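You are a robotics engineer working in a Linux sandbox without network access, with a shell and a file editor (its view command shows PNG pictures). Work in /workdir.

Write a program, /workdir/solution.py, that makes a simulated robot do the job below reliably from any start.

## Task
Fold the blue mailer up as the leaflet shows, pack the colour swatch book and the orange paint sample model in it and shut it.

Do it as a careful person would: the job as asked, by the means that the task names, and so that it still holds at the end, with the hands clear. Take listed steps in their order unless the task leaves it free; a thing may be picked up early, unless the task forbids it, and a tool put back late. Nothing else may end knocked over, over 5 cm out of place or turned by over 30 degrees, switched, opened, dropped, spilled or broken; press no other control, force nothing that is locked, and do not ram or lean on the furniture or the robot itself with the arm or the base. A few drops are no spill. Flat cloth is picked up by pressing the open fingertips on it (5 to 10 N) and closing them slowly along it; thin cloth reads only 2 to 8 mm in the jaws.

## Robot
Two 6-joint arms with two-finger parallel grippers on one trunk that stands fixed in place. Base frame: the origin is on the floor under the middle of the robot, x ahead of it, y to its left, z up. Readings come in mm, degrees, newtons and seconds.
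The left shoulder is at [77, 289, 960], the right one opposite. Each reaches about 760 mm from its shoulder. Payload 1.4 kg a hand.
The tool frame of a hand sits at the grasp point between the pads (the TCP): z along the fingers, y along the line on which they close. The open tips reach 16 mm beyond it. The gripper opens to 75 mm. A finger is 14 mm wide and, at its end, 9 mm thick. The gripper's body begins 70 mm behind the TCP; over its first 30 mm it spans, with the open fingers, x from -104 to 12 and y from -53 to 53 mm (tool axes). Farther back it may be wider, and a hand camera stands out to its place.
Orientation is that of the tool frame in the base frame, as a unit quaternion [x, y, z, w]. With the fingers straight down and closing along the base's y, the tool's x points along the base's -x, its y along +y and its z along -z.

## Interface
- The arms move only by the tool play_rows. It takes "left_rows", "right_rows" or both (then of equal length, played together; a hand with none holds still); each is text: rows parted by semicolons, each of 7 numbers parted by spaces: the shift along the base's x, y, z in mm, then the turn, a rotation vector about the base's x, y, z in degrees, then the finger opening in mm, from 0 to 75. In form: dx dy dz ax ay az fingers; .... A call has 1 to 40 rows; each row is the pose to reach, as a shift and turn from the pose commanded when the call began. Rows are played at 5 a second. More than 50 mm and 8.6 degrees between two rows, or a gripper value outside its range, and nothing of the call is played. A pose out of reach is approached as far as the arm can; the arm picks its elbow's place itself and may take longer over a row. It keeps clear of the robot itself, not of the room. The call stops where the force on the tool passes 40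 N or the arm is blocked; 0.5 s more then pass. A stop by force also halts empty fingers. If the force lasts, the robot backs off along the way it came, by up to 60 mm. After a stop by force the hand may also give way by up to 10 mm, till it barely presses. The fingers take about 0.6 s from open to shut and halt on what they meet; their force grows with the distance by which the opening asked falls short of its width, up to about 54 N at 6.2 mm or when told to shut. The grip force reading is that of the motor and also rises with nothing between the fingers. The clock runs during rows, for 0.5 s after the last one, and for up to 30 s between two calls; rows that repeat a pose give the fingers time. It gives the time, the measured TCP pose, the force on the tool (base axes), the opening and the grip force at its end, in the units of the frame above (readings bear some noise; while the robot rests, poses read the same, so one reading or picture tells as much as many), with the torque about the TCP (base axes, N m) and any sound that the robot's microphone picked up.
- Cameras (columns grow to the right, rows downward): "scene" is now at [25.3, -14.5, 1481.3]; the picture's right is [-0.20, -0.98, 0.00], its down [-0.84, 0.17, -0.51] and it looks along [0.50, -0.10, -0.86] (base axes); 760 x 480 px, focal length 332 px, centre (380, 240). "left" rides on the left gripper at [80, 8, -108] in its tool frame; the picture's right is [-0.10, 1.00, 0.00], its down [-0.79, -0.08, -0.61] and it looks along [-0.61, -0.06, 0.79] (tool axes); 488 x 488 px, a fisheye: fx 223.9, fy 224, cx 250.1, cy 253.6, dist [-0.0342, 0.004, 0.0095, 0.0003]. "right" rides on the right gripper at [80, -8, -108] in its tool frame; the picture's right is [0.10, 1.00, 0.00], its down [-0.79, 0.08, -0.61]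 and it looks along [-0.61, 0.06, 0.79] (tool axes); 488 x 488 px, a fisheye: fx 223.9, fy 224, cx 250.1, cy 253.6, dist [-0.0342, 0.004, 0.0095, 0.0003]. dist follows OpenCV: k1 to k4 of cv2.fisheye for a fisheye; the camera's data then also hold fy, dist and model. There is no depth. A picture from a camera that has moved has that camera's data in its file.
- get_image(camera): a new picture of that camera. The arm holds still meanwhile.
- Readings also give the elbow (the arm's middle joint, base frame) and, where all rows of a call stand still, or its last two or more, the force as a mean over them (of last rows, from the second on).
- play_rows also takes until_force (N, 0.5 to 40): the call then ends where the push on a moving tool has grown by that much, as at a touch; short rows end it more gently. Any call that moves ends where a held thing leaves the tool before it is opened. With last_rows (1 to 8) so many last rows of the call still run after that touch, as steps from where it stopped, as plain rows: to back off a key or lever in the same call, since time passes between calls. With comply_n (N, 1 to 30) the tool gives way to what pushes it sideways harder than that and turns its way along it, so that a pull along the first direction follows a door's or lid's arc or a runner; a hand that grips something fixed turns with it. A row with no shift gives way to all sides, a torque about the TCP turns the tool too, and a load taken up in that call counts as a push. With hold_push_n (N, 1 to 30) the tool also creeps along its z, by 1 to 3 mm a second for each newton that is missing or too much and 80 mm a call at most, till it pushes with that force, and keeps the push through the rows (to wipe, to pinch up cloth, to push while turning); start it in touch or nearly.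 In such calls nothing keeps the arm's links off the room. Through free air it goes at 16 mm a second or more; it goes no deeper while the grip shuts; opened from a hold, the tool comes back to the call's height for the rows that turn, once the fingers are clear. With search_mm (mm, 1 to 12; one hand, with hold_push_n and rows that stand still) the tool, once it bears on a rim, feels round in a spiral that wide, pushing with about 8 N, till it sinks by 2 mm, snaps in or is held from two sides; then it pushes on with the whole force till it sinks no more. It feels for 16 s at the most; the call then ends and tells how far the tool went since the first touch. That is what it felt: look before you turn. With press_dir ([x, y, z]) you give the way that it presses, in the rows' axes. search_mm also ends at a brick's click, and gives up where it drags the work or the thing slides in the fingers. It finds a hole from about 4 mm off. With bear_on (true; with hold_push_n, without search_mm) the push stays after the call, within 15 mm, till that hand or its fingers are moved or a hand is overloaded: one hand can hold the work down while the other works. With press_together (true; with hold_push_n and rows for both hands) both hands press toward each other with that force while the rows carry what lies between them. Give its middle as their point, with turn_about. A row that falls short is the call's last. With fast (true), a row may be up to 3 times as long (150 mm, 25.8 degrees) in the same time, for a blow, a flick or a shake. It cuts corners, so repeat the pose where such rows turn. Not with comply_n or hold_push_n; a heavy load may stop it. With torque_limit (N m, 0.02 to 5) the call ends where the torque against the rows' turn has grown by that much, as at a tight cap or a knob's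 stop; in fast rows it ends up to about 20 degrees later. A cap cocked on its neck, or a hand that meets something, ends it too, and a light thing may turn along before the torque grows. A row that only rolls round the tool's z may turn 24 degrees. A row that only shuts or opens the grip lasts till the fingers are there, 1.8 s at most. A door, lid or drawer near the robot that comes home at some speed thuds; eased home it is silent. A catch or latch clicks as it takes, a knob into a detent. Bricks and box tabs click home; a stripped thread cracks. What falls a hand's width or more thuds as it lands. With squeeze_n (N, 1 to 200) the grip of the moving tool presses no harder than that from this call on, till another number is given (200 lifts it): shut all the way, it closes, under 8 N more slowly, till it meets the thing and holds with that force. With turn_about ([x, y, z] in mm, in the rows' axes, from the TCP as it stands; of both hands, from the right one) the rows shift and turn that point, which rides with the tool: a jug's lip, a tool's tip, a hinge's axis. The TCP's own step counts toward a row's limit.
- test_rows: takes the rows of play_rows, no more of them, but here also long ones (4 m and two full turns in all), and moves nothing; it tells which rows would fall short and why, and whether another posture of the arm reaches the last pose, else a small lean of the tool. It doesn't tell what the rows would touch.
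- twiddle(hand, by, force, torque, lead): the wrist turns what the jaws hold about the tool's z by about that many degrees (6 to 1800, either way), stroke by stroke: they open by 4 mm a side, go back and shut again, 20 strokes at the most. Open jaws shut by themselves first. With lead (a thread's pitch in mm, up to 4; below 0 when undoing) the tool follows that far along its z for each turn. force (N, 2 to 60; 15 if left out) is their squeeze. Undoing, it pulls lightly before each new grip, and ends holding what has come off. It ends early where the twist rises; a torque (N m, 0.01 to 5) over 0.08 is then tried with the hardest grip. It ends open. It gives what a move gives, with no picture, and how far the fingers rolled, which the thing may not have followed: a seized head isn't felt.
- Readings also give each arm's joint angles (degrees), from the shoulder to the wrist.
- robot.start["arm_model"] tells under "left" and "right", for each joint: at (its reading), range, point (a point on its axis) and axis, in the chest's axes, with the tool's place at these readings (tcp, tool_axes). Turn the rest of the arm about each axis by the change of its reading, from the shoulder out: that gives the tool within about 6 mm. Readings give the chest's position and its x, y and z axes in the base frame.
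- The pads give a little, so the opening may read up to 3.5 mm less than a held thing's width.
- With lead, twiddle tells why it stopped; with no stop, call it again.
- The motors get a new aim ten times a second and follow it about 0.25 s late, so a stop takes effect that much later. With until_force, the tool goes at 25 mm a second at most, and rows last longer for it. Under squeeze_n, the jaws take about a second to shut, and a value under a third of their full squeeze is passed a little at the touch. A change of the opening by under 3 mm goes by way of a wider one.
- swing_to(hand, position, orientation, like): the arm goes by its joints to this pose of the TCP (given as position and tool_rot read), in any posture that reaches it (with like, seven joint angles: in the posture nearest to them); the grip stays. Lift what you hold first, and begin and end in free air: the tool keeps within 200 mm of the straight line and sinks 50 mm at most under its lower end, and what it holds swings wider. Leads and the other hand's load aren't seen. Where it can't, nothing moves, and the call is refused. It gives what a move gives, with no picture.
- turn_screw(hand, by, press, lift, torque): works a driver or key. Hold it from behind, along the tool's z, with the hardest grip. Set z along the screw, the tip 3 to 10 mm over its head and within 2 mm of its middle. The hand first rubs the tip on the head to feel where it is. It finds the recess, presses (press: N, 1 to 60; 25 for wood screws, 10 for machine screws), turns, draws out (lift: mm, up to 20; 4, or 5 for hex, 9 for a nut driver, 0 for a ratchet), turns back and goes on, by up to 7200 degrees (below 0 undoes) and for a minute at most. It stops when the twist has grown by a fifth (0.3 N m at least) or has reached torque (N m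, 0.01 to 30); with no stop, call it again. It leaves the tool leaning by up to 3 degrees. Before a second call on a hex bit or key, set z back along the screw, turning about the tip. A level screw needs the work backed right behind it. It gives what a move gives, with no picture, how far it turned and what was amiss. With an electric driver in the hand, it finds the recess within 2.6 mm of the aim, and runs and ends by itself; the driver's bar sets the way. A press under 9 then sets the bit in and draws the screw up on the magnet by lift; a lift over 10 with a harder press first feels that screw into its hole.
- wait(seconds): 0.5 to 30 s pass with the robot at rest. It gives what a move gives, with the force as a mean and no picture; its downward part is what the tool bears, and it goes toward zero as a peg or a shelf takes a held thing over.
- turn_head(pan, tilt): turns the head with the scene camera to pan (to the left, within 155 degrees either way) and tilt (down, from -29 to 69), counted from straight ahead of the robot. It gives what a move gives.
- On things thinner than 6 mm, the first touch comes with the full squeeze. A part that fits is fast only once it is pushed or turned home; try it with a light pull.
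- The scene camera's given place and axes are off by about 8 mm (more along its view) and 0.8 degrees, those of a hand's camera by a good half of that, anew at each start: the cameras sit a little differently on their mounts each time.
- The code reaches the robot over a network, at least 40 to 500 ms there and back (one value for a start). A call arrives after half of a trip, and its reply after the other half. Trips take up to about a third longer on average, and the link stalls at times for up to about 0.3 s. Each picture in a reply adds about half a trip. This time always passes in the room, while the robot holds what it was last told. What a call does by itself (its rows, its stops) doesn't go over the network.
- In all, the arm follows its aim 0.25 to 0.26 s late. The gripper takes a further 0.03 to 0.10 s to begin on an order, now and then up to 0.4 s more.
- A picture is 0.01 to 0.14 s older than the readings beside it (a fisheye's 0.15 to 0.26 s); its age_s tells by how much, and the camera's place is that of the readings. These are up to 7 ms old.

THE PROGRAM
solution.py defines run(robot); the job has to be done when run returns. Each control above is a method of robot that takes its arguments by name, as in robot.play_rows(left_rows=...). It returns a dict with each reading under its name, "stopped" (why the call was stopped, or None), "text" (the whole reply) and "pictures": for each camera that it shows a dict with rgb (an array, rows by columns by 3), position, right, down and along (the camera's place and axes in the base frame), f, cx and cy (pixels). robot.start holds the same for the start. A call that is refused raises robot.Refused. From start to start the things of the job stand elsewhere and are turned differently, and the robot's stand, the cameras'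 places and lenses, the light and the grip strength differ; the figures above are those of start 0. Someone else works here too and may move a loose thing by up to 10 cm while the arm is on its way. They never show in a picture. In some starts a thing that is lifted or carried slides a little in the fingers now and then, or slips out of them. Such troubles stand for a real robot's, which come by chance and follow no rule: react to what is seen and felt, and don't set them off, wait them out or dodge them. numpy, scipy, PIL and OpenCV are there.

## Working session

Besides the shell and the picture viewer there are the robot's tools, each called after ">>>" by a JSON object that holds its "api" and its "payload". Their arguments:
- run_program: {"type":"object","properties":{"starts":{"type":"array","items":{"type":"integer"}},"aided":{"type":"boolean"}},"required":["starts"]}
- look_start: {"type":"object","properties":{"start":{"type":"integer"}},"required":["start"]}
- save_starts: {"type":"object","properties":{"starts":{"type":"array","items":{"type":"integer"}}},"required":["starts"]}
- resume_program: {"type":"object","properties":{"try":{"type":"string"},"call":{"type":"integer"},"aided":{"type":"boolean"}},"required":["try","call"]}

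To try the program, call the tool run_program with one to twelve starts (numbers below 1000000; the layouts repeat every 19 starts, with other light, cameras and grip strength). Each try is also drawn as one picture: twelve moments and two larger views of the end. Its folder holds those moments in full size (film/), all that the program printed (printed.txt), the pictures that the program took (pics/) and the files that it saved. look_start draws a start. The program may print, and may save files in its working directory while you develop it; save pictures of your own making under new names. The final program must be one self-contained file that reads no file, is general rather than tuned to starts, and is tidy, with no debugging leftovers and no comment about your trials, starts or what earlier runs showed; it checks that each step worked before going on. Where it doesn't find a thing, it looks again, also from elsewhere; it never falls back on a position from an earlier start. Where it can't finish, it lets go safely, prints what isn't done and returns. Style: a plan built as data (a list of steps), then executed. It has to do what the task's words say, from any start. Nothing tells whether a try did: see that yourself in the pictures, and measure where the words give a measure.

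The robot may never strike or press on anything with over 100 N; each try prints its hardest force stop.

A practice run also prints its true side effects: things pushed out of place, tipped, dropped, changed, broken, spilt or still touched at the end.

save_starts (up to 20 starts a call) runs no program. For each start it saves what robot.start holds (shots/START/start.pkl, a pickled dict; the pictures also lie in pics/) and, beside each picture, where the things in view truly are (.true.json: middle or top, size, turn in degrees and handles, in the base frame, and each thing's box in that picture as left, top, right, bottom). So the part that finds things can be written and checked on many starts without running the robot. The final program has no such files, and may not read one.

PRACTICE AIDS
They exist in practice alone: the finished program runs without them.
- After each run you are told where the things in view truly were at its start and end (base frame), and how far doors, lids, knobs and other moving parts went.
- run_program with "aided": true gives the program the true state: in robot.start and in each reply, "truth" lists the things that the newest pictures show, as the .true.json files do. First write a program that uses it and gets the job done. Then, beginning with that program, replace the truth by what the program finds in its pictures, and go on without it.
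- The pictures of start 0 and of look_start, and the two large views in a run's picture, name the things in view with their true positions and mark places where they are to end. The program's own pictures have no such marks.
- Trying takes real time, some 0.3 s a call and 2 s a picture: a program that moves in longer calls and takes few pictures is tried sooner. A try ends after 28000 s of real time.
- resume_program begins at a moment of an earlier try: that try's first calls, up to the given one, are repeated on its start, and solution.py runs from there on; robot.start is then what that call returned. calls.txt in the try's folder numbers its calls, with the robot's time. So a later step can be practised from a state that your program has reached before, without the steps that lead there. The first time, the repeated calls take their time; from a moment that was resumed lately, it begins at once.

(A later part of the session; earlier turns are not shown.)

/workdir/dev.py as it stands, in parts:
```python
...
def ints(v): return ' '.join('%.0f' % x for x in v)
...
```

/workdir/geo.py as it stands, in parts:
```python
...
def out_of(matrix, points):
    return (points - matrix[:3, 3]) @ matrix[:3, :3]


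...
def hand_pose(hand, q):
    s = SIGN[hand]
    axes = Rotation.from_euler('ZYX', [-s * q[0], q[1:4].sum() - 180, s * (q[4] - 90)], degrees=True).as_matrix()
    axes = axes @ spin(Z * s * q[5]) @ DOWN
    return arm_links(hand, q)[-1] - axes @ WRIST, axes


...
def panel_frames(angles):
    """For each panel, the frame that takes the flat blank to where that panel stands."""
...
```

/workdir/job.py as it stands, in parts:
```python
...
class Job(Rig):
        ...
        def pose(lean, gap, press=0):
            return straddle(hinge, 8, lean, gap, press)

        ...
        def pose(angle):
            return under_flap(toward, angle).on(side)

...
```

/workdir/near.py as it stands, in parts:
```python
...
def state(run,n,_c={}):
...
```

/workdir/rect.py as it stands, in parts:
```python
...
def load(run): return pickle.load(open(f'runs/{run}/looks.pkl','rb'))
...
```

```bash
cd /workdir; set -f; ./lg 039 58,61,62,64,65,66,67,74,75 '== flap' | grep -av "^marks\|  fold\|look " | cut -c1-125 | awk '/^#/{print; next} /fold [0-9]/{next} {print}' | head -150
```

```text
# 039_start58
451 == flap | lid=6 fl=40
463 looked l[4 19 154] F[-2 -2 8] op26 | 
464 arc 22 l[11 19 142] F[2 -1 6] op26 err[6 25 y1] | lid=27 fl=105
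465 arc 28 l[6 8 136] F[2 0 3] op26 err[1 27 y0] | lid=34 fl=99
466 arc 34 l[-2 -4 127] F[3 0 1] op27 err[-9 27 y0] | lid=43 fl=94
467 looked l[4 -27 124] F[3 0 1] op27 | 
468 arc 51 l[1 -25 108] F[1 -2 2] op29 err[-2 12 y1] | lid=54 fl=84
469 arc 60 l[0 -24 94] F[1 -2 3] op31 err[-3 20 y1] | lid=65 fl=74
470 arc 68 l[-1 -24 82] F[1 -1 1] op35 err[-3 21 y1] | lid=71 fl=71
471 looked l[3 -46 85] F[1 -1 1] op35 | 
472 turned l[0 -33 89] F[-2 -2 1] op35 err[-1 4 y0] | fl=56
473 opened l[1 -41 86] F[4 2 2] op75 err[-1 6 y0] | 
474 down 82 l[1 -53 81] F[0 1 4] op75 err[-1 -5 y-1] | lid=76
475 down 90 l[1 -55 75] F[-1 1 4] op75 err[-1 -5 y-1] | lid=82 fl=52
478 shut l[2 -48 70] F[0 2 8] op75 | fl=38
481 off l[1 -44 106] F[0 0 -1] op75 | lid=57 fl=46
484 shut l[-1 -57 71] F[0 0 8] op75 | lid=85 fl=34
487 off l[1 -43 105] F[0 0 -1] op75 | lid=57 fl=46
492 TUCK | F=86 B=91 lid=53 fl=47 lfe=89 lbe=89 lo=90 lt=84 li=96 lw=88 rfe=89 rbe=89 ro=90 rt=84 ri=95 rw=93
FAILED Trouble('gave up tuck') ['whole:30']
492 END | F=86 B=91 lid=53 fl=47 lfe=89 lbe=89 lo=90 lt=84 li=96 lw=88 rfe=89 rbe=89 ro=90 rt=84 ri=95 rw=93 col[-12 -6 10 y-
t 847.0 {'roll_side:366': 4, 'roll_side:368': 4}
# 039_start61
411 == flap | lid=8 fl=38
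414 pinch l[-25 12 180] F[-1 0 1] op2 | 
417 flap held l[-26 2 156] F[-1 -1 5] op2 err[-2 14 y0] | lid=18 fl=74
418 lid held l[-25 -35 136] F[0 -1 3] op2 err[0 15 y-1] | lid=45 fl=38
424 == flap | lid=15
FAILED Trouble('gave up flap') ['whole:30']
424 END | F=84 B=91 lid=15 fl=36 lfe=89 lbe=90 lo=90 lt=85 li=94 lw=89 rfe=89 rbe=89 ro=90 rt=84 ri=96 rw=90 col[0 -9 10 y1 t
t 752.5 {}
# 039_start62
435 == flap | lid=10 fl=53
446 looked l[2 10 149] F[-1 -1 3] op26 | 
447 arc 26 l[5 4 139] F[2 -2 4] op26 | lid=22 fl=119
448 arc 34 l[6 -3 134] F[3 0 4] op26 | lid=27 fl=124
449 looked l[5 -1 134] F[3 0 4] op26 | 
450 arc 35 l[6 -4 133] F[-2 0 2] op26 | 
451 arc 43 l[5 -14 126] F[-2 -2 7] op30 | lid=35 fl=115
452 arc 52 l[1 -22 107] F[2 -2 2] op32 err[-1 3 y0] | lid=50 fl=110
453 arc 60 l[-3 -23 91] F[1 0 2] op31 err[-5 14 y0] | lid=65 fl=100
454 arc 68 l[-3 -23 81] F[0 -1 3] op35 err[-5 14 y0] | lid=71
455 looked l[1 -34 81] F[0 -1 3] op35 | 
456 turned l[0 -32 87] F[1 1 3] op35 | 
457 opened l[0 -44 84] F[-1 1 1] op75 | 
458 down 82 l[0 -55 80] F[1 1 2] op75 err[0 -8 y0] | lid=78 fl=97
459 down 90 l[-1 -56 73] F[-1 0 4] op75 err[0 -8 y0] | lid=84 fl=93
462 shut l[-4 -50 65] F[1 2 7] op75 err[-2 -1 y0] | lid=91 fl=88
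465 off l[0 -46 106] F[0 0 -1] op75 | 
469 TUCK | F=83 B=91 lid=91 fl=88 lfe=89 lbe=89 lo=90 lt=83 li=96 lw=90 rfe=89 rbe=89 ro=90 rt=86 ri=94 rw=92
472 END | F=83 B=91 lid=91 fl=88 lfe=89 lbe=89 lo=90 lt=83 li=96 lw=90 rfe=89 rbe=89 ro=90 rt=86 ri=94 rw=92 col[1 -6 10 y1 t
t 929.8 {'roll_side:366': 5, 'roll_side:368': 5}
# 039_start64
424 == flap | lid=-1 fl=48
433 backstop l[0 -64 3] F[-2 -5 16] op0 err[5 26 y-7] | 
443 looked r[-1 48 159] F[0 0 6] op25 | 
444 arc 11 r[-5 30 147] F[0 1 5] op25 | lid=11 fl=128
445 arc 19 r[-5 15 145] F[2 1 4] op25 | B=91
446 arc 26 r[-5 4 141] F[2 1 2] op25 | lid=19
447 arc 34 r[-5 -6 135] F[-2 -1 6] op25 | lid=27
448 looked r[-5 0 132] F[-2 -1 6] op25 | 
448 backstop l[7 -89 3] F[-2 -4 14] op0 | 
451 arc 35 r[1 -5 124] F[-2 0 2] op25 err[8 9 y-8] | lid=38 fl=120 rw=88
452 arc 43 r[0 -13 120] F[-1 1 3] op30 err[7 10 y-8] | lid=43 fl=109
453 arc 51 r[-1 -21 109] F[0 0 3] op29 err[7 10 y-8] | lid=53 fl=100
454 arc 60 r[-2 -27 95] F[0 -1 3] op31 err[7 11 y-8] | lid=64 fl=89
455 arc 68 r[-3 -27 84] F[1 -1 4] op36 err[7 11 y-8] | lid=70 fl=86 lw=89
456 looked r[-4 -41 84] F[1 -1 4] op36 | 
457 turned r[-5 -35 84] F[-1 -2 2] op35 | lid=75 fl=73
458 opened r[-1 -47 84] F[2 2 2] op75 err[3 4 y0] | 
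459 down 82 r[0 -55 83] F[-3 0 2] op75 err[4 -3 y0] | 
460 down 90 r[0 -56 75] F[2 3 5] op75 err[4 -3 y0] | lid=82 fl=59
463 shut r[-2 -50 71] F[-1 1 8] op75 | F=89 lid=85 fl=46
466 off r[1 -46 105] F[0 0 0] op75 | lid=59 fl=58
469 shut r[0 -58 70] F[0 0 9] op75 | lid=86 fl=53
472 off r[0 -43 106] F[0 0 -1] op75 | lid=56 fl=58
477 TUCK | F=91 B=91 lid=54 fl=58 lfe=89 lbe=89 lo=90 lt=82 li=97 lw=89 rfe=89 rbe=90 ro=90 rt=87 ri=92 rw=88
FAILED Trouble('gave up tuck') ['whole:30']
477 END | F=91 B=91 lid=54 fl=58 lfe=89 lbe=89 lo=90 lt=82 li=97 lw=89 rfe=89 rbe=90 ro=90 rt=87 ri=92 rw=88 col[3 -5 10 y0 t
t 888.6 {'settle:98 pinch:170': 5}
# 039_start65
426 == flap | fl=47
435 backstop l[0 -67 3] F[-3 -8 20] op0 err[5 26 y-5] | F=90
446 looked r[-3 54 169] F[2 1 10] op26 z1 t1 | 
447 arc 8 r[-4 39 168] F[3 1 15] op26 | lid=5
448 arc 16 r[-18 14 162] F[2 -2 15] op26 err[-16 4 y1] | lid=23 fl=82
449 arc 25 r[17 -2 101] F[0 0 2] op26 err[18 62 y2] | B=91 lid=68 fl=53
450 arc 34 r[13 -3 113] F[-4 1 1] op26 err[18 62 y2] | lid=59
451 looked r[-5 -64 107] F[-4 1 1] op26 | 
451 backstop l[-14 -156 4] F[-4 -6 17] op0 | 
452 STOP stopped in row 4 (left hand): the force on the tool passed its limit at 40 
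TROUBLE tuck stopped in row 4 (left hand): the force on the tool passed its limit at 40 N (the readings ['tuck:509', 'go:159'
462 AFTER | F=90 B=91 lid=34 fl=53 lfe=89 lbe=89 lo=90 lt=87 li=92 lw=92 rfe=89 rbe=90 ro=90 rt=90 ri=90 rw=91
464 TUCK | F=90 B=91 lid=34 fl=53 lfe=89 lbe=89 lo=90 lt=87 li=92 lw=92 rfe=89 rbe=90 ro=90 rt=90 ri=90 rw=91
FAILED Trouble('gave up tuck') ['whole:30']
464 END | F=90 B=91 lid=34 fl=53 lfe=89 lbe=89 lo=90 lt=87 li=92 lw=92 rfe=89 rbe=90 ro=90 rt=90 ri=90 rw=91 col[-8 -13 10 y-
t 770.4 {'roll_side:366': 10, 'roll_side:368': 10}
# 039_start66
459 == flap | fl=53
470 looked l[5 12 141] F[2 1 3] op30 z2 t1 | 
471 arc 22 l[5 9 135] F[0 -2 3] op30 | lid=18 fl=124
472 arc 28 l[5 4 133] F[5 1 2] op30 | lid=21
473 arc 34 l[4 -4 128] F[2 0 3] op30 | lid=26
474 looked l[4 0 129] F[2 0 3] op30 | 
475 arc 35 l[3 -5 127] F[3 1 2] op30 | lid=29
476 arc 43 l[2 -12 120] F[-4 -1 4] op35 | lid=34 fl=117
477 arc 51 l[2 -19 107] F[0 -2 4] op33 | lid=47
478 arc 60 l[1 -21 90] F[-2 -1 4] op40 err[0 5 y-1] | lid=59 fl=108
479 arc 68 l[0 -21 78] F[1 -1 3] op42 err[-2 11 y-1] | lid=69 fl=100
480 looked l[1 -31 79] F[1 -1 3] op42 | 
481 turned l[-1 -33 86] F[-1 -1 2] op41 | 
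482 opened l[-2 -47 84] F[2 2 2] op75 err[-1 -5 y2] | 
483 down 82 l[0 -54 80] F[3 2 3] op75 err[0 -11 y2] | lid=76
484 down 90 l[0 -56 70] F[0 2 3] op75 err[0 -11 y2] | lid=86 fl=92
487 shut l[-5 -49 64] F[0 2 7] op75 err[-2 -4 y0] | lid=91 fl=88
490 off l[0 -44 104] F[0 0 -1] op75 | 
494 TUCK | F=83 B=91 lid=91 fl=88 lfe=90 lbe=89 lo=90 lt=86 li=94 lw=90 rfe=89 rbe=89 ro=90 rt=83 ri=96 rw=92
497 END | F=83 B=91 lid=91 fl=88 lfe=90 lbe=89 lo=90 lt=86 li=94 lw=90 rfe=89 rbe=89 ro=90 rt=83 ri=96 rw=92 col[-2 -10 10 y2
t 928.6 {'roll_side:366': 10, 'roll_side:368': 10}
# 039_start67
444 == flap | lid=13 fl=54
455 looked l[2 7 147] F[-1 -2 4] op26 | 
456 arc 27 l[8 6 137] F[3 0 4] op26 err[5 16 y2] | lid=32
457 arc 34 l[7 -4 133] F[0 0 2] op26 err[4 16 y2] | lid=36
458 looked l[2 -17 131] F[0 0 2] op26 | 
459 arc 44 l[0 -16 123] F[-1 -2 3] op27 err[0 4 y0] | lid=41
460 arc 52 l[0 -22 104] F[-1 -1 3] op32 err[0 8 y-1] | lid=54 fl=99
461 arc 60 l[-1 -22 92] F[1 0 3] op31 err[0 16 y-2] | lid=64 fl=88
462 arc 68 l[0 -24 80] F[0 0 2] op35 err[-1 17 y-2] | lid=72 fl=83
463 looked l[1 -40 82] F[0 0 2] op35 | 
464 turned l[0 -37 87] F[-2 -3 1] op35 | fl=67
465 opened l[1 -45 85] F[2 2 2] op75 err[0 4 y0] | 
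466 down 82 l[1 -55 80] F[2 2 2] op75 err[0 -4 y0] | lid=79
467 down 90 l[1 -56 75] F[0 1 6] op75 err[0 -4 y0] | lid=83 fl=54
470 shut l[0 -49 72] F[0 1 8] op75 | fl=45
473 off l[0 -44 105] F[0 0 0] op75 | lid=57 fl=54
476 shut l[0 -55 72] F[0 0 9] op75 | lid=86 fl=43
479 off l[0 -42 105] F[0 0 0] op75 | lid=57 fl=54
484 TUCK | F=89 B=91 lid=53 fl=54 lfe=89 lbe=89 lo=90 lt=83 li=96 lw=92 rfe=89 rbe=89 ro=90 rt=84 ri=95 rw=94
FAILED Trouble('gave up tuck') ['whole:30']
484 END | F=89 B=91 lid=53 fl=54 lfe=89 lbe=89 lo=90 lt=83 li=96 lw=92 rfe=89 rbe=89 ro=90 rt=84 ri=95 rw=94 col[-5 -9 10 y0 
t 1052.9 {}
# 039_start74
418 == flap | lid=1 fl=43
427 backstop r[0 -63 0] F[2 -2 15] op0 err[-4 31 y5] | F=91
438 looked l[3 42 157] F[-1 0 6] op25 | 
439 arc 13 l[5 32 146] F[1 0 4] op26 | fl=127
440 arc 20 l[5 16 142] F[2 1 5] op26 | B=91 lid=12
441 arc 27 l[5 7 138] F[3 1 4] op26 | lid=19
```

```bash
cd /workdir; grep -a "fl=1[3-7][0-9]" runs/03[6-9]_start*/log.txt | awk '{for(i=1;i<=NF;i++) if($i~/^fl=/){v=substr($i,4)+0; if(v>=137) print}}' | cut -c6-140 | head -12
```

```text
037_start26/log.txt:479   arc 19 r[-0 28 129] F[3 -1 -0] op36 err[1 -4 y-1] | fl=139
037_start26/log.txt:484   arc 58 r[-0 -10 96] F[1 1 3] op41 err[2 -34 y-1] | lid=10 fl=140
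037_start26/log.txt:485   arc 66 r[-6 -12 97] F[-3 -0 7] op38 err[1 -44 y1] | lid=13 fl=152
038_start19/log.txt:427   arc 38 l[6 -2 122] F[-1 0 4] op29 err[-0 -12 y-0] | lid=18 fl=141
038_start19/log.txt:428 looked l[3 17 122] F[-1 0 4] op29 err[-0 0 y-0] | fl=137
038_start19/log.txt:429   arc 24 l[-5 4 123] F[2 1 3] op29 err[-6 -24 y1] | lid=9 fl=143
038_start19/log.txt:431   arc 41 l[-1 -7 116] F[2 2 3] op30 err[-5 -28 y1] | lid=14 fl=148
038_start19/log.txt:476   arc 50 l[1 -13 112] F[1 3 5] op31 err[-1 -16 y-0] | fl=141
038_start19/log.txt:477   arc 59 l[2 -13 103] F[-3 4 10] op31 err[-1 -16 y-0] | fl=147 lt=86 li=93
038_start19/log.txt:479   arc 35 l[4 -18 110] F[3 2 3] op31 err[-0 -32 y-1] | fl=144
038_start19/log.txt:482   arc 52 l[2 -22 106] F[-3 2 5] op31 err[-2 -35 y-1] | fl=148
038_start24/log.txt:427   arc 37 l[3 6 118] F[2 1 5] op34 err[1 -7 y0] | lid=14 fl=140
```

```bash
cd /workdir; for r in runs/038_start* runs/037_start*; do if grep -aq " shut " $r/log.txt; then echo "# $r maxfl $(grep -ao 'fl=[0-9]*' $r/log.txt | cut -c4- | sort -n | tail -1)"; grep -a " shut \| off \|TUCK\|SHUT\|END\|down 90" $r/log.txt | sed 's/ err\[[^]]*\]//; s/ [lr][fb]e=[0-9]*//g; s/ [lr][oti]=[0-9]*//g' | cut -c1-100; fi; done | head -70; python3 - <<'E'
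import pickle
L=pickle.load(open('/workdir/runs/039_start62/log.pkl','rb'))
for n in range(456,473):
    c,k,r=L[n-1]; T={t['name']:t for t in r.get('truth') or []}
    print(n,c,r.get('t'),r.get('heard'),[ (x,T.get('blue mailer '+x,{}).get('now')) for x in ('lid','tuck flap','front wall','back wall')],r.get('left_force'))
E
```

```text
# runs/038_start19 maxfl 148
446   down 90 l[5 -55 86] F[-7 -1 17] op74 | 
448 shut l[5 -56 85] F[-2 -1 18] op74 | 
453 shut l[9 -55 86] F[-2 -1 17] op75 | 
460 TUCK | F=83 B=91 lid=6 fl=90 lw=82 rw=89
492   down 90 l[3 -57 78] F[-2 2 6] op75 | 
494 shut l[-2 -57 75] F[-2 0 11] op75 | 
499 shut l[-6 -55 76] F[-3 0 11] op75 | fl=101
507 TUCK z52 t90 | F=83 B=91 lid=9 fl=88 lw=82 rw=89
507 END z52 t90 | F=83 B=91 lid=9 fl=88 lw=82 rw=89 col[-1 15 34 y-180 t73] ora[-3 35 11 y3 t162]
# runs/038_start24 maxfl 150
446   down 90 l[2 -55 82] F[-5 2 15] op75 | 
448 shut l[1 -54 81] F[-2 -0 16] op75 | 
453 shut l[3 -55 82] F[-1 0 16] op75 | 
460 TUCK | F=84 B=91 lid=4 fl=80 lw=86 rw=85
486   down 90 l[-2 -57 67] F[-4 3 3] op75 | lid=89 fl=90
488 shut l[-3 -56 64] F[-0 0 8] op74 | 
493 shut l[2 -59 65] F[0 0 7] op74 | lid=91 fl=90
500 TUCK | F=84 B=91 lid=79 fl=97 lw=89 rw=89
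503 END | F=84 B=91 lid=79 fl=97 lw=89 rw=89 col[-7 -4 10 y-2 t0] ora[4 32 19 y-3 t25]
# runs/038_start25 maxfl 148
447   down 90 l[17 -52 86] F[-2 2 12] op75 z0 t1 | lid=11 fl=83
449 shut l[17 -53 86] F[-0 1 14] op75 | 
454 shut l[14 -54 85] F[-0 0 15] op75 z0 t1 | lid=10
461 TUCK | F=82 B=91 lid=3 fl=78 lw=86 rw=92
487   down 90 l[-1 -58 67] F[-3 -0 4] op74 | lid=91 fl=89
489 shut l[-3 -59 65] F[-1 0 9] op74 | 
494 shut l[0 -57 65] F[0 0 8] op74 | lid=91 fl=90
501 TUCK | F=82 B=91 lid=68 fl=99 lw=88 rw=92
504 END | F=82 B=91 lid=68 fl=99 lw=88 rw=92 col[-1 -4 10 y0 t0] ora[-2 3 27 y0 t0]
# runs/038_start26 maxfl 83
447   down 90 l[3 -57 75] F[-1 -0 7] op74 | lid=84 fl=39
449 shut l[2 -58 73] F[0 -0 9] op75 | fl=30
454 shut l[0 -57 72] F[-0 -0 9] op74 | lid=86 fl=28
461 TUCK | F=86 B=91 lid=53 fl=38 lw=91 rw=91
477   down 90 l[3 -55 74] F[-1 0 5] op75 | lid=84 fl=41
479 shut l[1 -55 72] F[-1 -1 8] op75 | fl=34
484 shut l[-1 -56 72] F[-0 0 9] op75 | lid=86 fl=30
491 TUCK | F=86 B=91 lid=53 fl=39 lw=91 rw=91
491 END | F=86 B=91 lid=53 fl=39 lw=91 rw=91 col[3 -8 10 y3 t0] ora[5 -7 27 y3 t0]
# runs/038_start28 maxfl 138
467   down 90 l[4 -58 75] F[-3 -1 7] op75 | lid=80 fl=58
469 shut l[3 -57 73] F[-1 -1 11] op75 | fl=53
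474 shut l[3 -57 72] F[-2 -0 11] op75 | lid=82 fl=48
482 TUCK | F=83 B=91 lid=51 fl=73 lw=88 rw=88
499   down 90 l[0 -56 75] F[-2 0 7] op75 | lid=82 fl=53
501 shut l[-1 -55 72] F[-0 -0 10] op75 | fl=43
506 shut l[-1 -56 71] F[-0 0 10] op75 | lid=85 fl=43
513 TUCK | F=88 B=91 lid=53 fl=64 lw=88 rw=88
513 END | F=88 B=91 lid=53 fl=64 lw=88 rw=88 col[-1 -10 10 y2 t0] ora[2 -6 27 y178 t0]
# runs/038_start31 maxfl 140
463   down 90 l[-0 -57 68] F[1 2 2] op75 | lid=91 fl=88
465 shut l[-2 -57 67] F[-0 0 8] op75 | 
470 shut l[-5 -58 67] F[-0 0 8] op75 | lid=91 fl=88
477 TUCK | F=86 B=91 lid=87 fl=92 lw=89 rw=90
480 END | F=86 B=91 lid=87 fl=92 lw=89 rw=90 col[5 13 10 y-2 t0] ora[-0 -4 27 y0 t0]
# runs/038_start36 maxfl 150
472   down 90 l[12 -53 87] F[-8 -1 16] op75 | 
474 shut l[11 -51 87] F[-1 -1 16] op75 | 
479 shut l[10 -53 87] F[-1 -0 16] op75 | fl=94
487 TUCK | F=82 B=91 fl=83 lw=86 rw=84
526 TUCK | F=89 B=91 lid=16 fl=90 lw=86 rw=84
526 END | F=89 B=91 lid=16 fl=90 lw=86 rw=84 col[-22 10 10 y0 t0] ora[-29 -30 11 y0 t0]
# runs/038_start37 maxfl 152
457   down 90 l[13 -55 89] F[-6 0 16] op75 | 
459 shut l[12 -56 88] F[-2 -0 15] op75 | 
464 shut l[9 -55 87] F[-2 0 16] op75 | fl=92
471 TUCK | F=83 B=91 fl=89 lw=83 rw=93
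502   down 90 l[1 -59 72] F[2 -1 3] op75 z-39 t42 | 
504 shut l[-4 -65 67] F[-1 -1 6] op75 z-43 t42 | 
456 play_rows 855.5 None [('lid', 72.2), ('tuck flap', 98.6), ('front wall', 82.9), ('back wall', 91.3)] [1.4, -0.3, 2.7]
457 play_rows 857.2 None [('lid', 72.7), ('tuck flap', 98.5), ('front wall', 82.9), ('back wall', 91.3)] [0.1, 1.0, 1.4]
458 play_rows 858.4 None [('lid', 77.7), ('tuck flap', 96.8), ('front wall', 82.9), ('back wall', 91.3)] [2.0, 0.1, 1.8]
459 play_rows 859.4 None [('lid', 84.1), ('tuck flap', 93.4), ('front wall', 82.9), ('back wall', 91.3)] [-0.3, 0.7, 3.9]
460 get_image None None [('lid', 84.1), ('tuck flap', 93.4), ('front wall', 82.9), ('back wall', 91.3)] None
461 play_rows 861.3 None [('lid', 91.4), ('tuck flap', 88.0), ('front wall', 82.9), ('back wall', 91.3)] [0.8, 0.4, 8.1]
462 wait 872.1 None [('lid', 91.4), ('tuck flap', 88.0), ('front wall', 82.9), ('back wall', 91.3)] [2.2, 1.4, 7.7]
463 play_rows 874.5 None [('lid', 91.4), ('tuck flap', 88.0), ('front wall', 82.9), ('back wall', 91.3)] [-0.1, -0.4, -1.5]
464 wait 880.3 None [('lid', 91.4), ('tuck flap', 88.0), ('front wall', 82.9), ('back wall', 91.3)] [0.3, 0.8, -0.5]
465 get_image None None [('lid', 91.4), ('tuck flap', 88.0), ('front wall', 82.9), ('back wall', 91.3)] None
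466 play_rows 882.3 None [('lid', 91.4), ('tuck flap', 88.0), ('front wall', 82.9), ('back wall', 91.3)] [1.6, -0.2, -1.1]
467 play_rows 886.3 None [('lid', 91.4), ('tuck flap', 88.0), ('front wall', 82.9), ('back wall', 91.3)] [1.3, 0.3, 0.4]
468 wait 897.1 None [('lid', 91.4), ('tuck flap', 88.0), ('front wall', 82.9), ('back wall', 91.3)] [1.9, -0.1, 0.0]
469 get_image None None [('lid', 91.4), ('tuck flap', 88.0), ('front wall', 82.9), ('back wall', 91.3)] None
470 wait 899.0 None [('lid', 91.4), ('tuck flap', 88.0), ('front wall', 82.9), ('back wall', 91.3)] [1.3, -0.4, -0.3]
471 wait 929.8 None [('lid', 91.4), ('tuck flap', 88.0), ('front wall', 82.9), ('back wall', 91.3)] [0.4, 0.4, -0.2]
472 get_image None None [('lid', 91.4), ('tuck flap', 88.0), ('front wall', 82.9), ('back wall', 91.3)] None
```

```bash
cd /workdir; cat > wedge.py <<'E'
from near import *
for run in sys.argv[1:]:
    L=pickle.load(open(f'runs/{run}/log.pkl','rb')); print('#',run); p0=None
    lines=[l.split() for l in open(f'runs/{run}/log.txt',errors='ignore') if ' arc ' in l or ' fold 1' in l and 0]
    for w in lines[-int(os.environ.get('N',9)):]:
        n=int(w[0]); h='left' if w[3][0]=='l' else 'right'; pose,ang,hands=state(run,n); q,g=hands[h]; fr={k:pose@v for k,v in panel_frames(ang).items()}
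        tip,ax=hand_pose(h,q); tips=sorted([tip+s*g/2*ax[:,1] for s in(1,-1)],key=lambda p:out_of(pose,p)[1]); a=pose[:3,:3].T@ax[:,2]
        f,r=out_of(fr['flap'],tips[0]),out_of(fr['lid'],tips[1]); p0=pose if p0 is None else p0
        print(n,'cmd',w[2],'lid %.0f fl %.0f tilt %.0f gap %.0f | r %.0f (%.0f) d %.0f (%.0f) | box y %.0f F %s'%(ang['lid'],ang['flap'],np.degrees(np.arctan2(a[1],-a[2])),g,f[1]-212,f[2],212-r[1],r[2],out_of(p0,pose[:3,3])[1],ints(pose[:3,:3].T@L[n-1][2][h+'_force'])))
E
python3 wedge.py 038_start24 038_start25 038_start31 038_start28 039_start62 039_start66 039_start75 039_start63 039_start64 039_start74
```

```text
# 038_start24
471 cmd 24 lid 13 fl 133 tilt -7 gap 35 | r 41 (-5) d 37 (1) | box y 0 F -2 3 4
472 cmd 33 lid 22 fl 133 tilt 0 gap 35 | r 41 (-5) d 38 (1) | box y 0 F -3 2 3
473 cmd 41 lid 31 fl 133 tilt 9 gap 35 | r 40 (-6) d 37 (1) | box y 0 F -3 3 4
475 cmd 40 lid 35 fl 132 tilt 8 gap 35 | r 35 (-3) d 38 (-3) | box y -4 F 3 0 4
476 cmd 48 lid 45 fl 131 tilt 16 gap 35 | r 33 (-3) d 37 (-3) | box y -5 F -1 2 3
477 cmd 57 lid 54 fl 131 tilt 24 gap 35 | r 32 (-2) d 38 (-4) | box y -5 F -1 2 3
478 cmd 65 lid 60 fl 124 tilt 24 gap 40 | r 31 (-3) d 39 (-5) | box y -5 F 0 1 4
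480 cmd 64 lid 62 fl 123 tilt 24 gap 40 | r 33 (-2) d 42 (-3) | box y -5 F -1 1 3
481 cmd 69 lid 70 fl 121 tilt 24 gap 41 | r 28 (-1) d 43 (-3) | box y -5 F -2 1 4
# 038_start25
472 cmd 23 lid 12 fl 136 tilt -7 gap 29 | r 35 (-6) d 31 (1) | box y 0 F -2 -0 3
473 cmd 31 lid 19 fl 137 tilt -1 gap 30 | r 36 (-7) d 33 (1) | box y -3 F 1 3 4
474 cmd 40 lid 28 fl 137 tilt 8 gap 31 | r 35 (-8) d 32 (1) | box y -3 F 1 1 7
476 cmd 37 lid 30 fl 136 tilt 6 gap 31 | r 33 (-4) d 34 (-3) | box y -9 F 0 1 3
477 cmd 46 lid 39 fl 135 tilt 12 gap 31 | r 31 (-4) d 34 (-3) | box y -9 F 2 2 4
478 cmd 54 lid 49 fl 135 tilt 21 gap 31 | r 31 (-5) d 33 (-1) | box y -9 F 1 1 4
479 cmd 63 lid 58 fl 129 tilt 24 gap 36 | r 30 (-6) d 35 (-2) | box y -9 F -0 0 4
481 cmd 64 lid 60 fl 134 tilt 24 gap 33 | r 29 (-6) d 36 (-1) | box y -11 F 1 1 3
482 cmd 69 lid 64 fl 128 tilt 24 gap 36 | r 29 (-6) d 37 (-2) | box y -11 F -0 -0 4
# 038_start31
450 cmd 20 lid 13 fl 133 tilt -6 gap 31 | r 33 (-7) d 29 (-0) | box y 0 F -4 -2 6
451 cmd 29 lid 17 fl 140 tilt -2 gap 30 | r 37 (-8) d 34 (1) | box y -1 F 2 2 3
452 cmd 37 lid 24 fl 140 tilt 6 gap 30 | r 37 (-9) d 33 (2) | box y -6 F 2 2 4
453 cmd 46 lid 32 fl 140 tilt 14 gap 30 | r 36 (-10) d 32 (2) | box y -8 F 2 2 3
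455 cmd 41 lid 32 fl 138 tilt 9 gap 31 | r 32 (-2) d 36 (-5) | box y -21 F 3 1 3
456 cmd 49 lid 40 fl 138 tilt 17 gap 30 | r 32 (-2) d 35 (-4) | box y -21 F 2 2 4
457 cmd 58 lid 47 fl 138 tilt 25 gap 30 | r 32 (-2) d 35 (-5) | box y -21 F 2 0 2
458 cmd 66 lid 60 fl 132 tilt 24 gap 35 | r 30 (-1) d 40 (-6) | box y -21 F -4 -1 6
# 038_start28
454 cmd 51 lid 40 fl 133 tilt 17 gap 36 | r 41 (-5) d 39 (0) | box y 0 F 1 1 5
455 cmd 59 lid 46 fl 130 tilt 24 gap 40 | r 44 (-4) d 41 (-1) | box y 0 F -1 0 4
456 cmd 68 lid 56 fl 133 tilt 25 gap 41 | r 43 (-3) d 49 (-1) | box y -0 F -2 -1 7
458 cmd 62 lid 56 fl 137 tilt 24 gap 38 | r 39 (-3) d 48 (-3) | box y -7 F 3 1 2
459 cmd 69 lid 56 fl 131 tilt 24 gap 43 | r 42 (-4) d 48 (-3) | box y -8 F 1 0 4
462 cmd 63 lid 56 fl 138 tilt 24 gap 38 | r 40 (-2) d 49 (-4) | box y -20 F 1 1 3
463 cmd 69 lid 58 fl 133 tilt 24 gap 43 | r 41 (-1) d 52 (-4) | box y -20 F 0 0 5
493 cmd 64 lid 67 fl 85 tilt 24 gap 38 | r 22 (-5) d 19 (-5) | box y -0 F -3 -1 2
494 cmd 69 lid 73 fl 79 tilt 24 gap 43 | r 24 (-5) d 23 (-5) | box y -0 F -3 -2 5
# 039_start62
447 cmd 26 lid 22 fl 119 tilt 15 gap 26 | r 25 (-5) d 12 (-1) | box y 0 F 2 -2 4
448 cmd 34 lid 27 fl 124 tilt 26 gap 26 | r 26 (-6) d 10 (-1) | box y 0 F 3 -0 4
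450 cmd 35 lid 28 fl 123 tilt 26 gap 26 | r 27 (-6) d 11 (-0) | box y 0 F -2 -0 2
451 cmd 43 lid 35 fl 115 tilt 25 gap 30 | r 29 (-7) d 12 (-0) | box y 1 F -2 -2 7
452 cmd 52 lid 50 fl 110 tilt 24 gap 32 | r 25 (-5) d 19 (-3) | box y 3 F 2 -2 2
453 cmd 60 lid 65 fl 100 tilt 24 gap 31 | r 18 (-5) d 19 (-4) | box y 14 F 1 -0 2
454 cmd 68 lid 71 fl 99 tilt 24 gap 35 | r 19 (-6) d 23 (-4) | box y 14 F 0 -1 3
# 039_start66
471 cmd 22 lid 18 fl 124 tilt 12 gap 30 | r 34 (-5) d 18 (1) | box y 0 F 0 -2 3
472 cmd 28 lid 21 fl 125 tilt 19 gap 30 | r 34 (-7) d 16 (2) | box y 0 F 5 1 2
473 cmd 34 lid 26 fl 125 tilt 25 gap 30 | r 34 (-7) d 15 (2) | box y 0 F 2 0 3
475 cmd 35 lid 29 fl 122 tilt 25 gap 30 | r 32 (-5) d 16 (-0) | box y 0 F 3 1 2
476 cmd 43 lid 34 fl 117 tilt 25 gap 35 | r 35 (-4) d 19 (-2) | box y -1 F -4 -1 4
477 cmd 51 lid 47 fl 118 tilt 24 gap 33 | r 30 (-4) d 24 (-2) | box y 0 F 0 -2 4
478 cmd 60 lid 59 fl 108 tilt 24 gap 40 | r 30 (-3) d 31 (-3) | box y 5 F -2 -1 4
479 cmd 68 lid 69 fl 100 tilt 25 gap 42 | r 25 (-3) d 32 (-4) | box y 11 F 1 -1 3
# 039_start75
441 cmd 26 lid 17 fl 132 tilt 17 gap 30 | r 36 (-12) d 15 (5) | box y 0 F 2 3 4
442 cmd 34 lid 25 fl 132 tilt 25 gap 30 | r 34 (-14) d 13 (4) | box y 0 F 2 2 2
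446 cmd 33 lid 32 fl 127 tilt 19 gap 31 | r 34 (-7) d 20 (2) | box y 0 F -2 1 1
447 cmd 42 lid 36 fl 125 tilt 21 gap 30 | r 33 (-7) d 20 (2) | box y -0 F -2 1 2
448 cmd 51 lid 43 fl 122 tilt 21 gap 33 | r 32 (-7) d 23 (0) | box y -1 F -0 -1 5
449 cmd 59 lid 55 fl 118 tilt 20 gap 36 | r 30 (-4) d 30 (-2) | box y 1 F -1 0 4
450 cmd 68 lid 63 fl 112 tilt 21 gap 41 | r 30 (-5) d 33 (-2) | box y 6 F -0 0 2
452 cmd 67 lid 67 fl 114 tilt 24 gap 41 | r 27 (-1) d 38 (-5) | box y 6 F -2 -0 3
453 cmd 72 lid 68 fl 112 tilt 24 gap 44 | r 28 (-2) d 41 (-4) | box y 7 F -0 -2 4
# 039_start63
421 cmd 21 lid 12 fl 133 tilt 13 gap 30 | r 35 (-8) d 19 (1) | box y 0 F 1 -1 4
422 cmd 28 lid 18 fl 134 tilt 19 gap 30 | r 35 (-10) d 18 (2) | box y 0 F 3 1 4
423 cmd 34 lid 24 fl 134 tilt 25 gap 30 | r 35 (-10) d 17 (2) | box y -2 F 2 1 3
425 cmd 32 lid 24 fl 133 tilt 24 gap 30 | r 36 (-7) d 20 (1) | box y -5 F 2 1 2
426 cmd 41 lid 31 fl 129 tilt 25 gap 31 | r 35 (-7) d 20 (1) | box y -5 F 0 1 4
427 cmd 50 lid 41 fl 126 tilt 25 gap 31 | r 32 (-7) d 23 (1) | box y -5 F -3 -2 5
428 cmd 59 lid 55 fl 122 tilt 24 gap 35 | r 30 (-4) d 31 (-2) | box y -0 F -0 -1 4
429 cmd 68 lid 67 fl 108 tilt 23 gap 41 | r 27 (-4) d 33 (-3) | box y 5 F -0 -2 4
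# 039_start64
444 cmd 11 lid 11 fl 128 tilt 3 gap 25 | r 26 (-9) d 11 (1) | box y 0 F -0 1 5
445 cmd 19 lid 12 fl 128 tilt 10 gap 25 | r 27 (-10) d 10 (3) | box y 0 F 2 1 4
446 cmd 26 lid 19 fl 128 tilt 17 gap 25 | r 27 (-11) d 9 (3) | box y 0 F 2 1 2
447 cmd 34 lid 27 fl 128 tilt 24 gap 25 | r 26 (-12) d 8 (2) | box y 0 F -2 -1 6
451 cmd 35 lid 38 fl 120 tilt 20 gap 25 | r 22 (-6) d 12 (-2) | box y 9 F -2 -0 2
452 cmd 43 lid 43 fl 109 tilt 20 gap 30 | r 26 (-7) d 12 (-1) | box y 10 F -1 1 3
453 cmd 51 lid 53 fl 100 tilt 19 gap 29 | r 20 (-7) d 11 (-3) | box y 10 F -0 0 3
454 cmd 60 lid 64 fl 89 tilt 19 gap 31 | r 18 (-6) d 14 (-5) | box y 11 F 0 -1 3
455 cmd 68 lid 70 fl 86 tilt 19 gap 36 | r 19 (-5) d 20 (-6) | box y 11 F 1 -1 4
# 039_start74
439 cmd 13 lid 9 fl 127 tilt 5 gap 26 | r 28 (-7) d 12 (1) | box y 0 F 1 0 4
440 cmd 20 lid 12 fl 127 tilt 12 gap 26 | r 28 (-7) d 12 (1) | box y 0 F 2 1 5
441 cmd 27 lid 19 fl 127 tilt 18 gap 26 | r 28 (-7) d 12 (1) | box y 0 F 3 1 4
442 cmd 34 lid 29 fl 125 tilt 24 gap 26 | r 26 (-7) d 11 (0) | box y -1 F -0 2 3
446 cmd 36 lid 40 fl 115 tilt 19 gap 26 | r 22 (-6) d 11 (-2) | box y 8 F 0 0 4
447 cmd 44 lid 47 fl 106 tilt 20 gap 27 | r 21 (-7) d 10 (-3) | box y 9 F 0 0 2
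448 cmd 52 lid 55 fl 98 tilt 19 gap 29 | r 19 (-5) d 12 (-5) | box y 9 F -0 0 3
449 cmd 60 lid 63 fl 91 tilt 19 gap 32 | r 18 (-4) d 16 (-6) | box y 9 F -2 -0 2
450 cmd 68 lid 69 fl 89 tilt 19 gap 35 | r 18 (-4) d 20 (-6) | box y 10 F 0 -1 2
```

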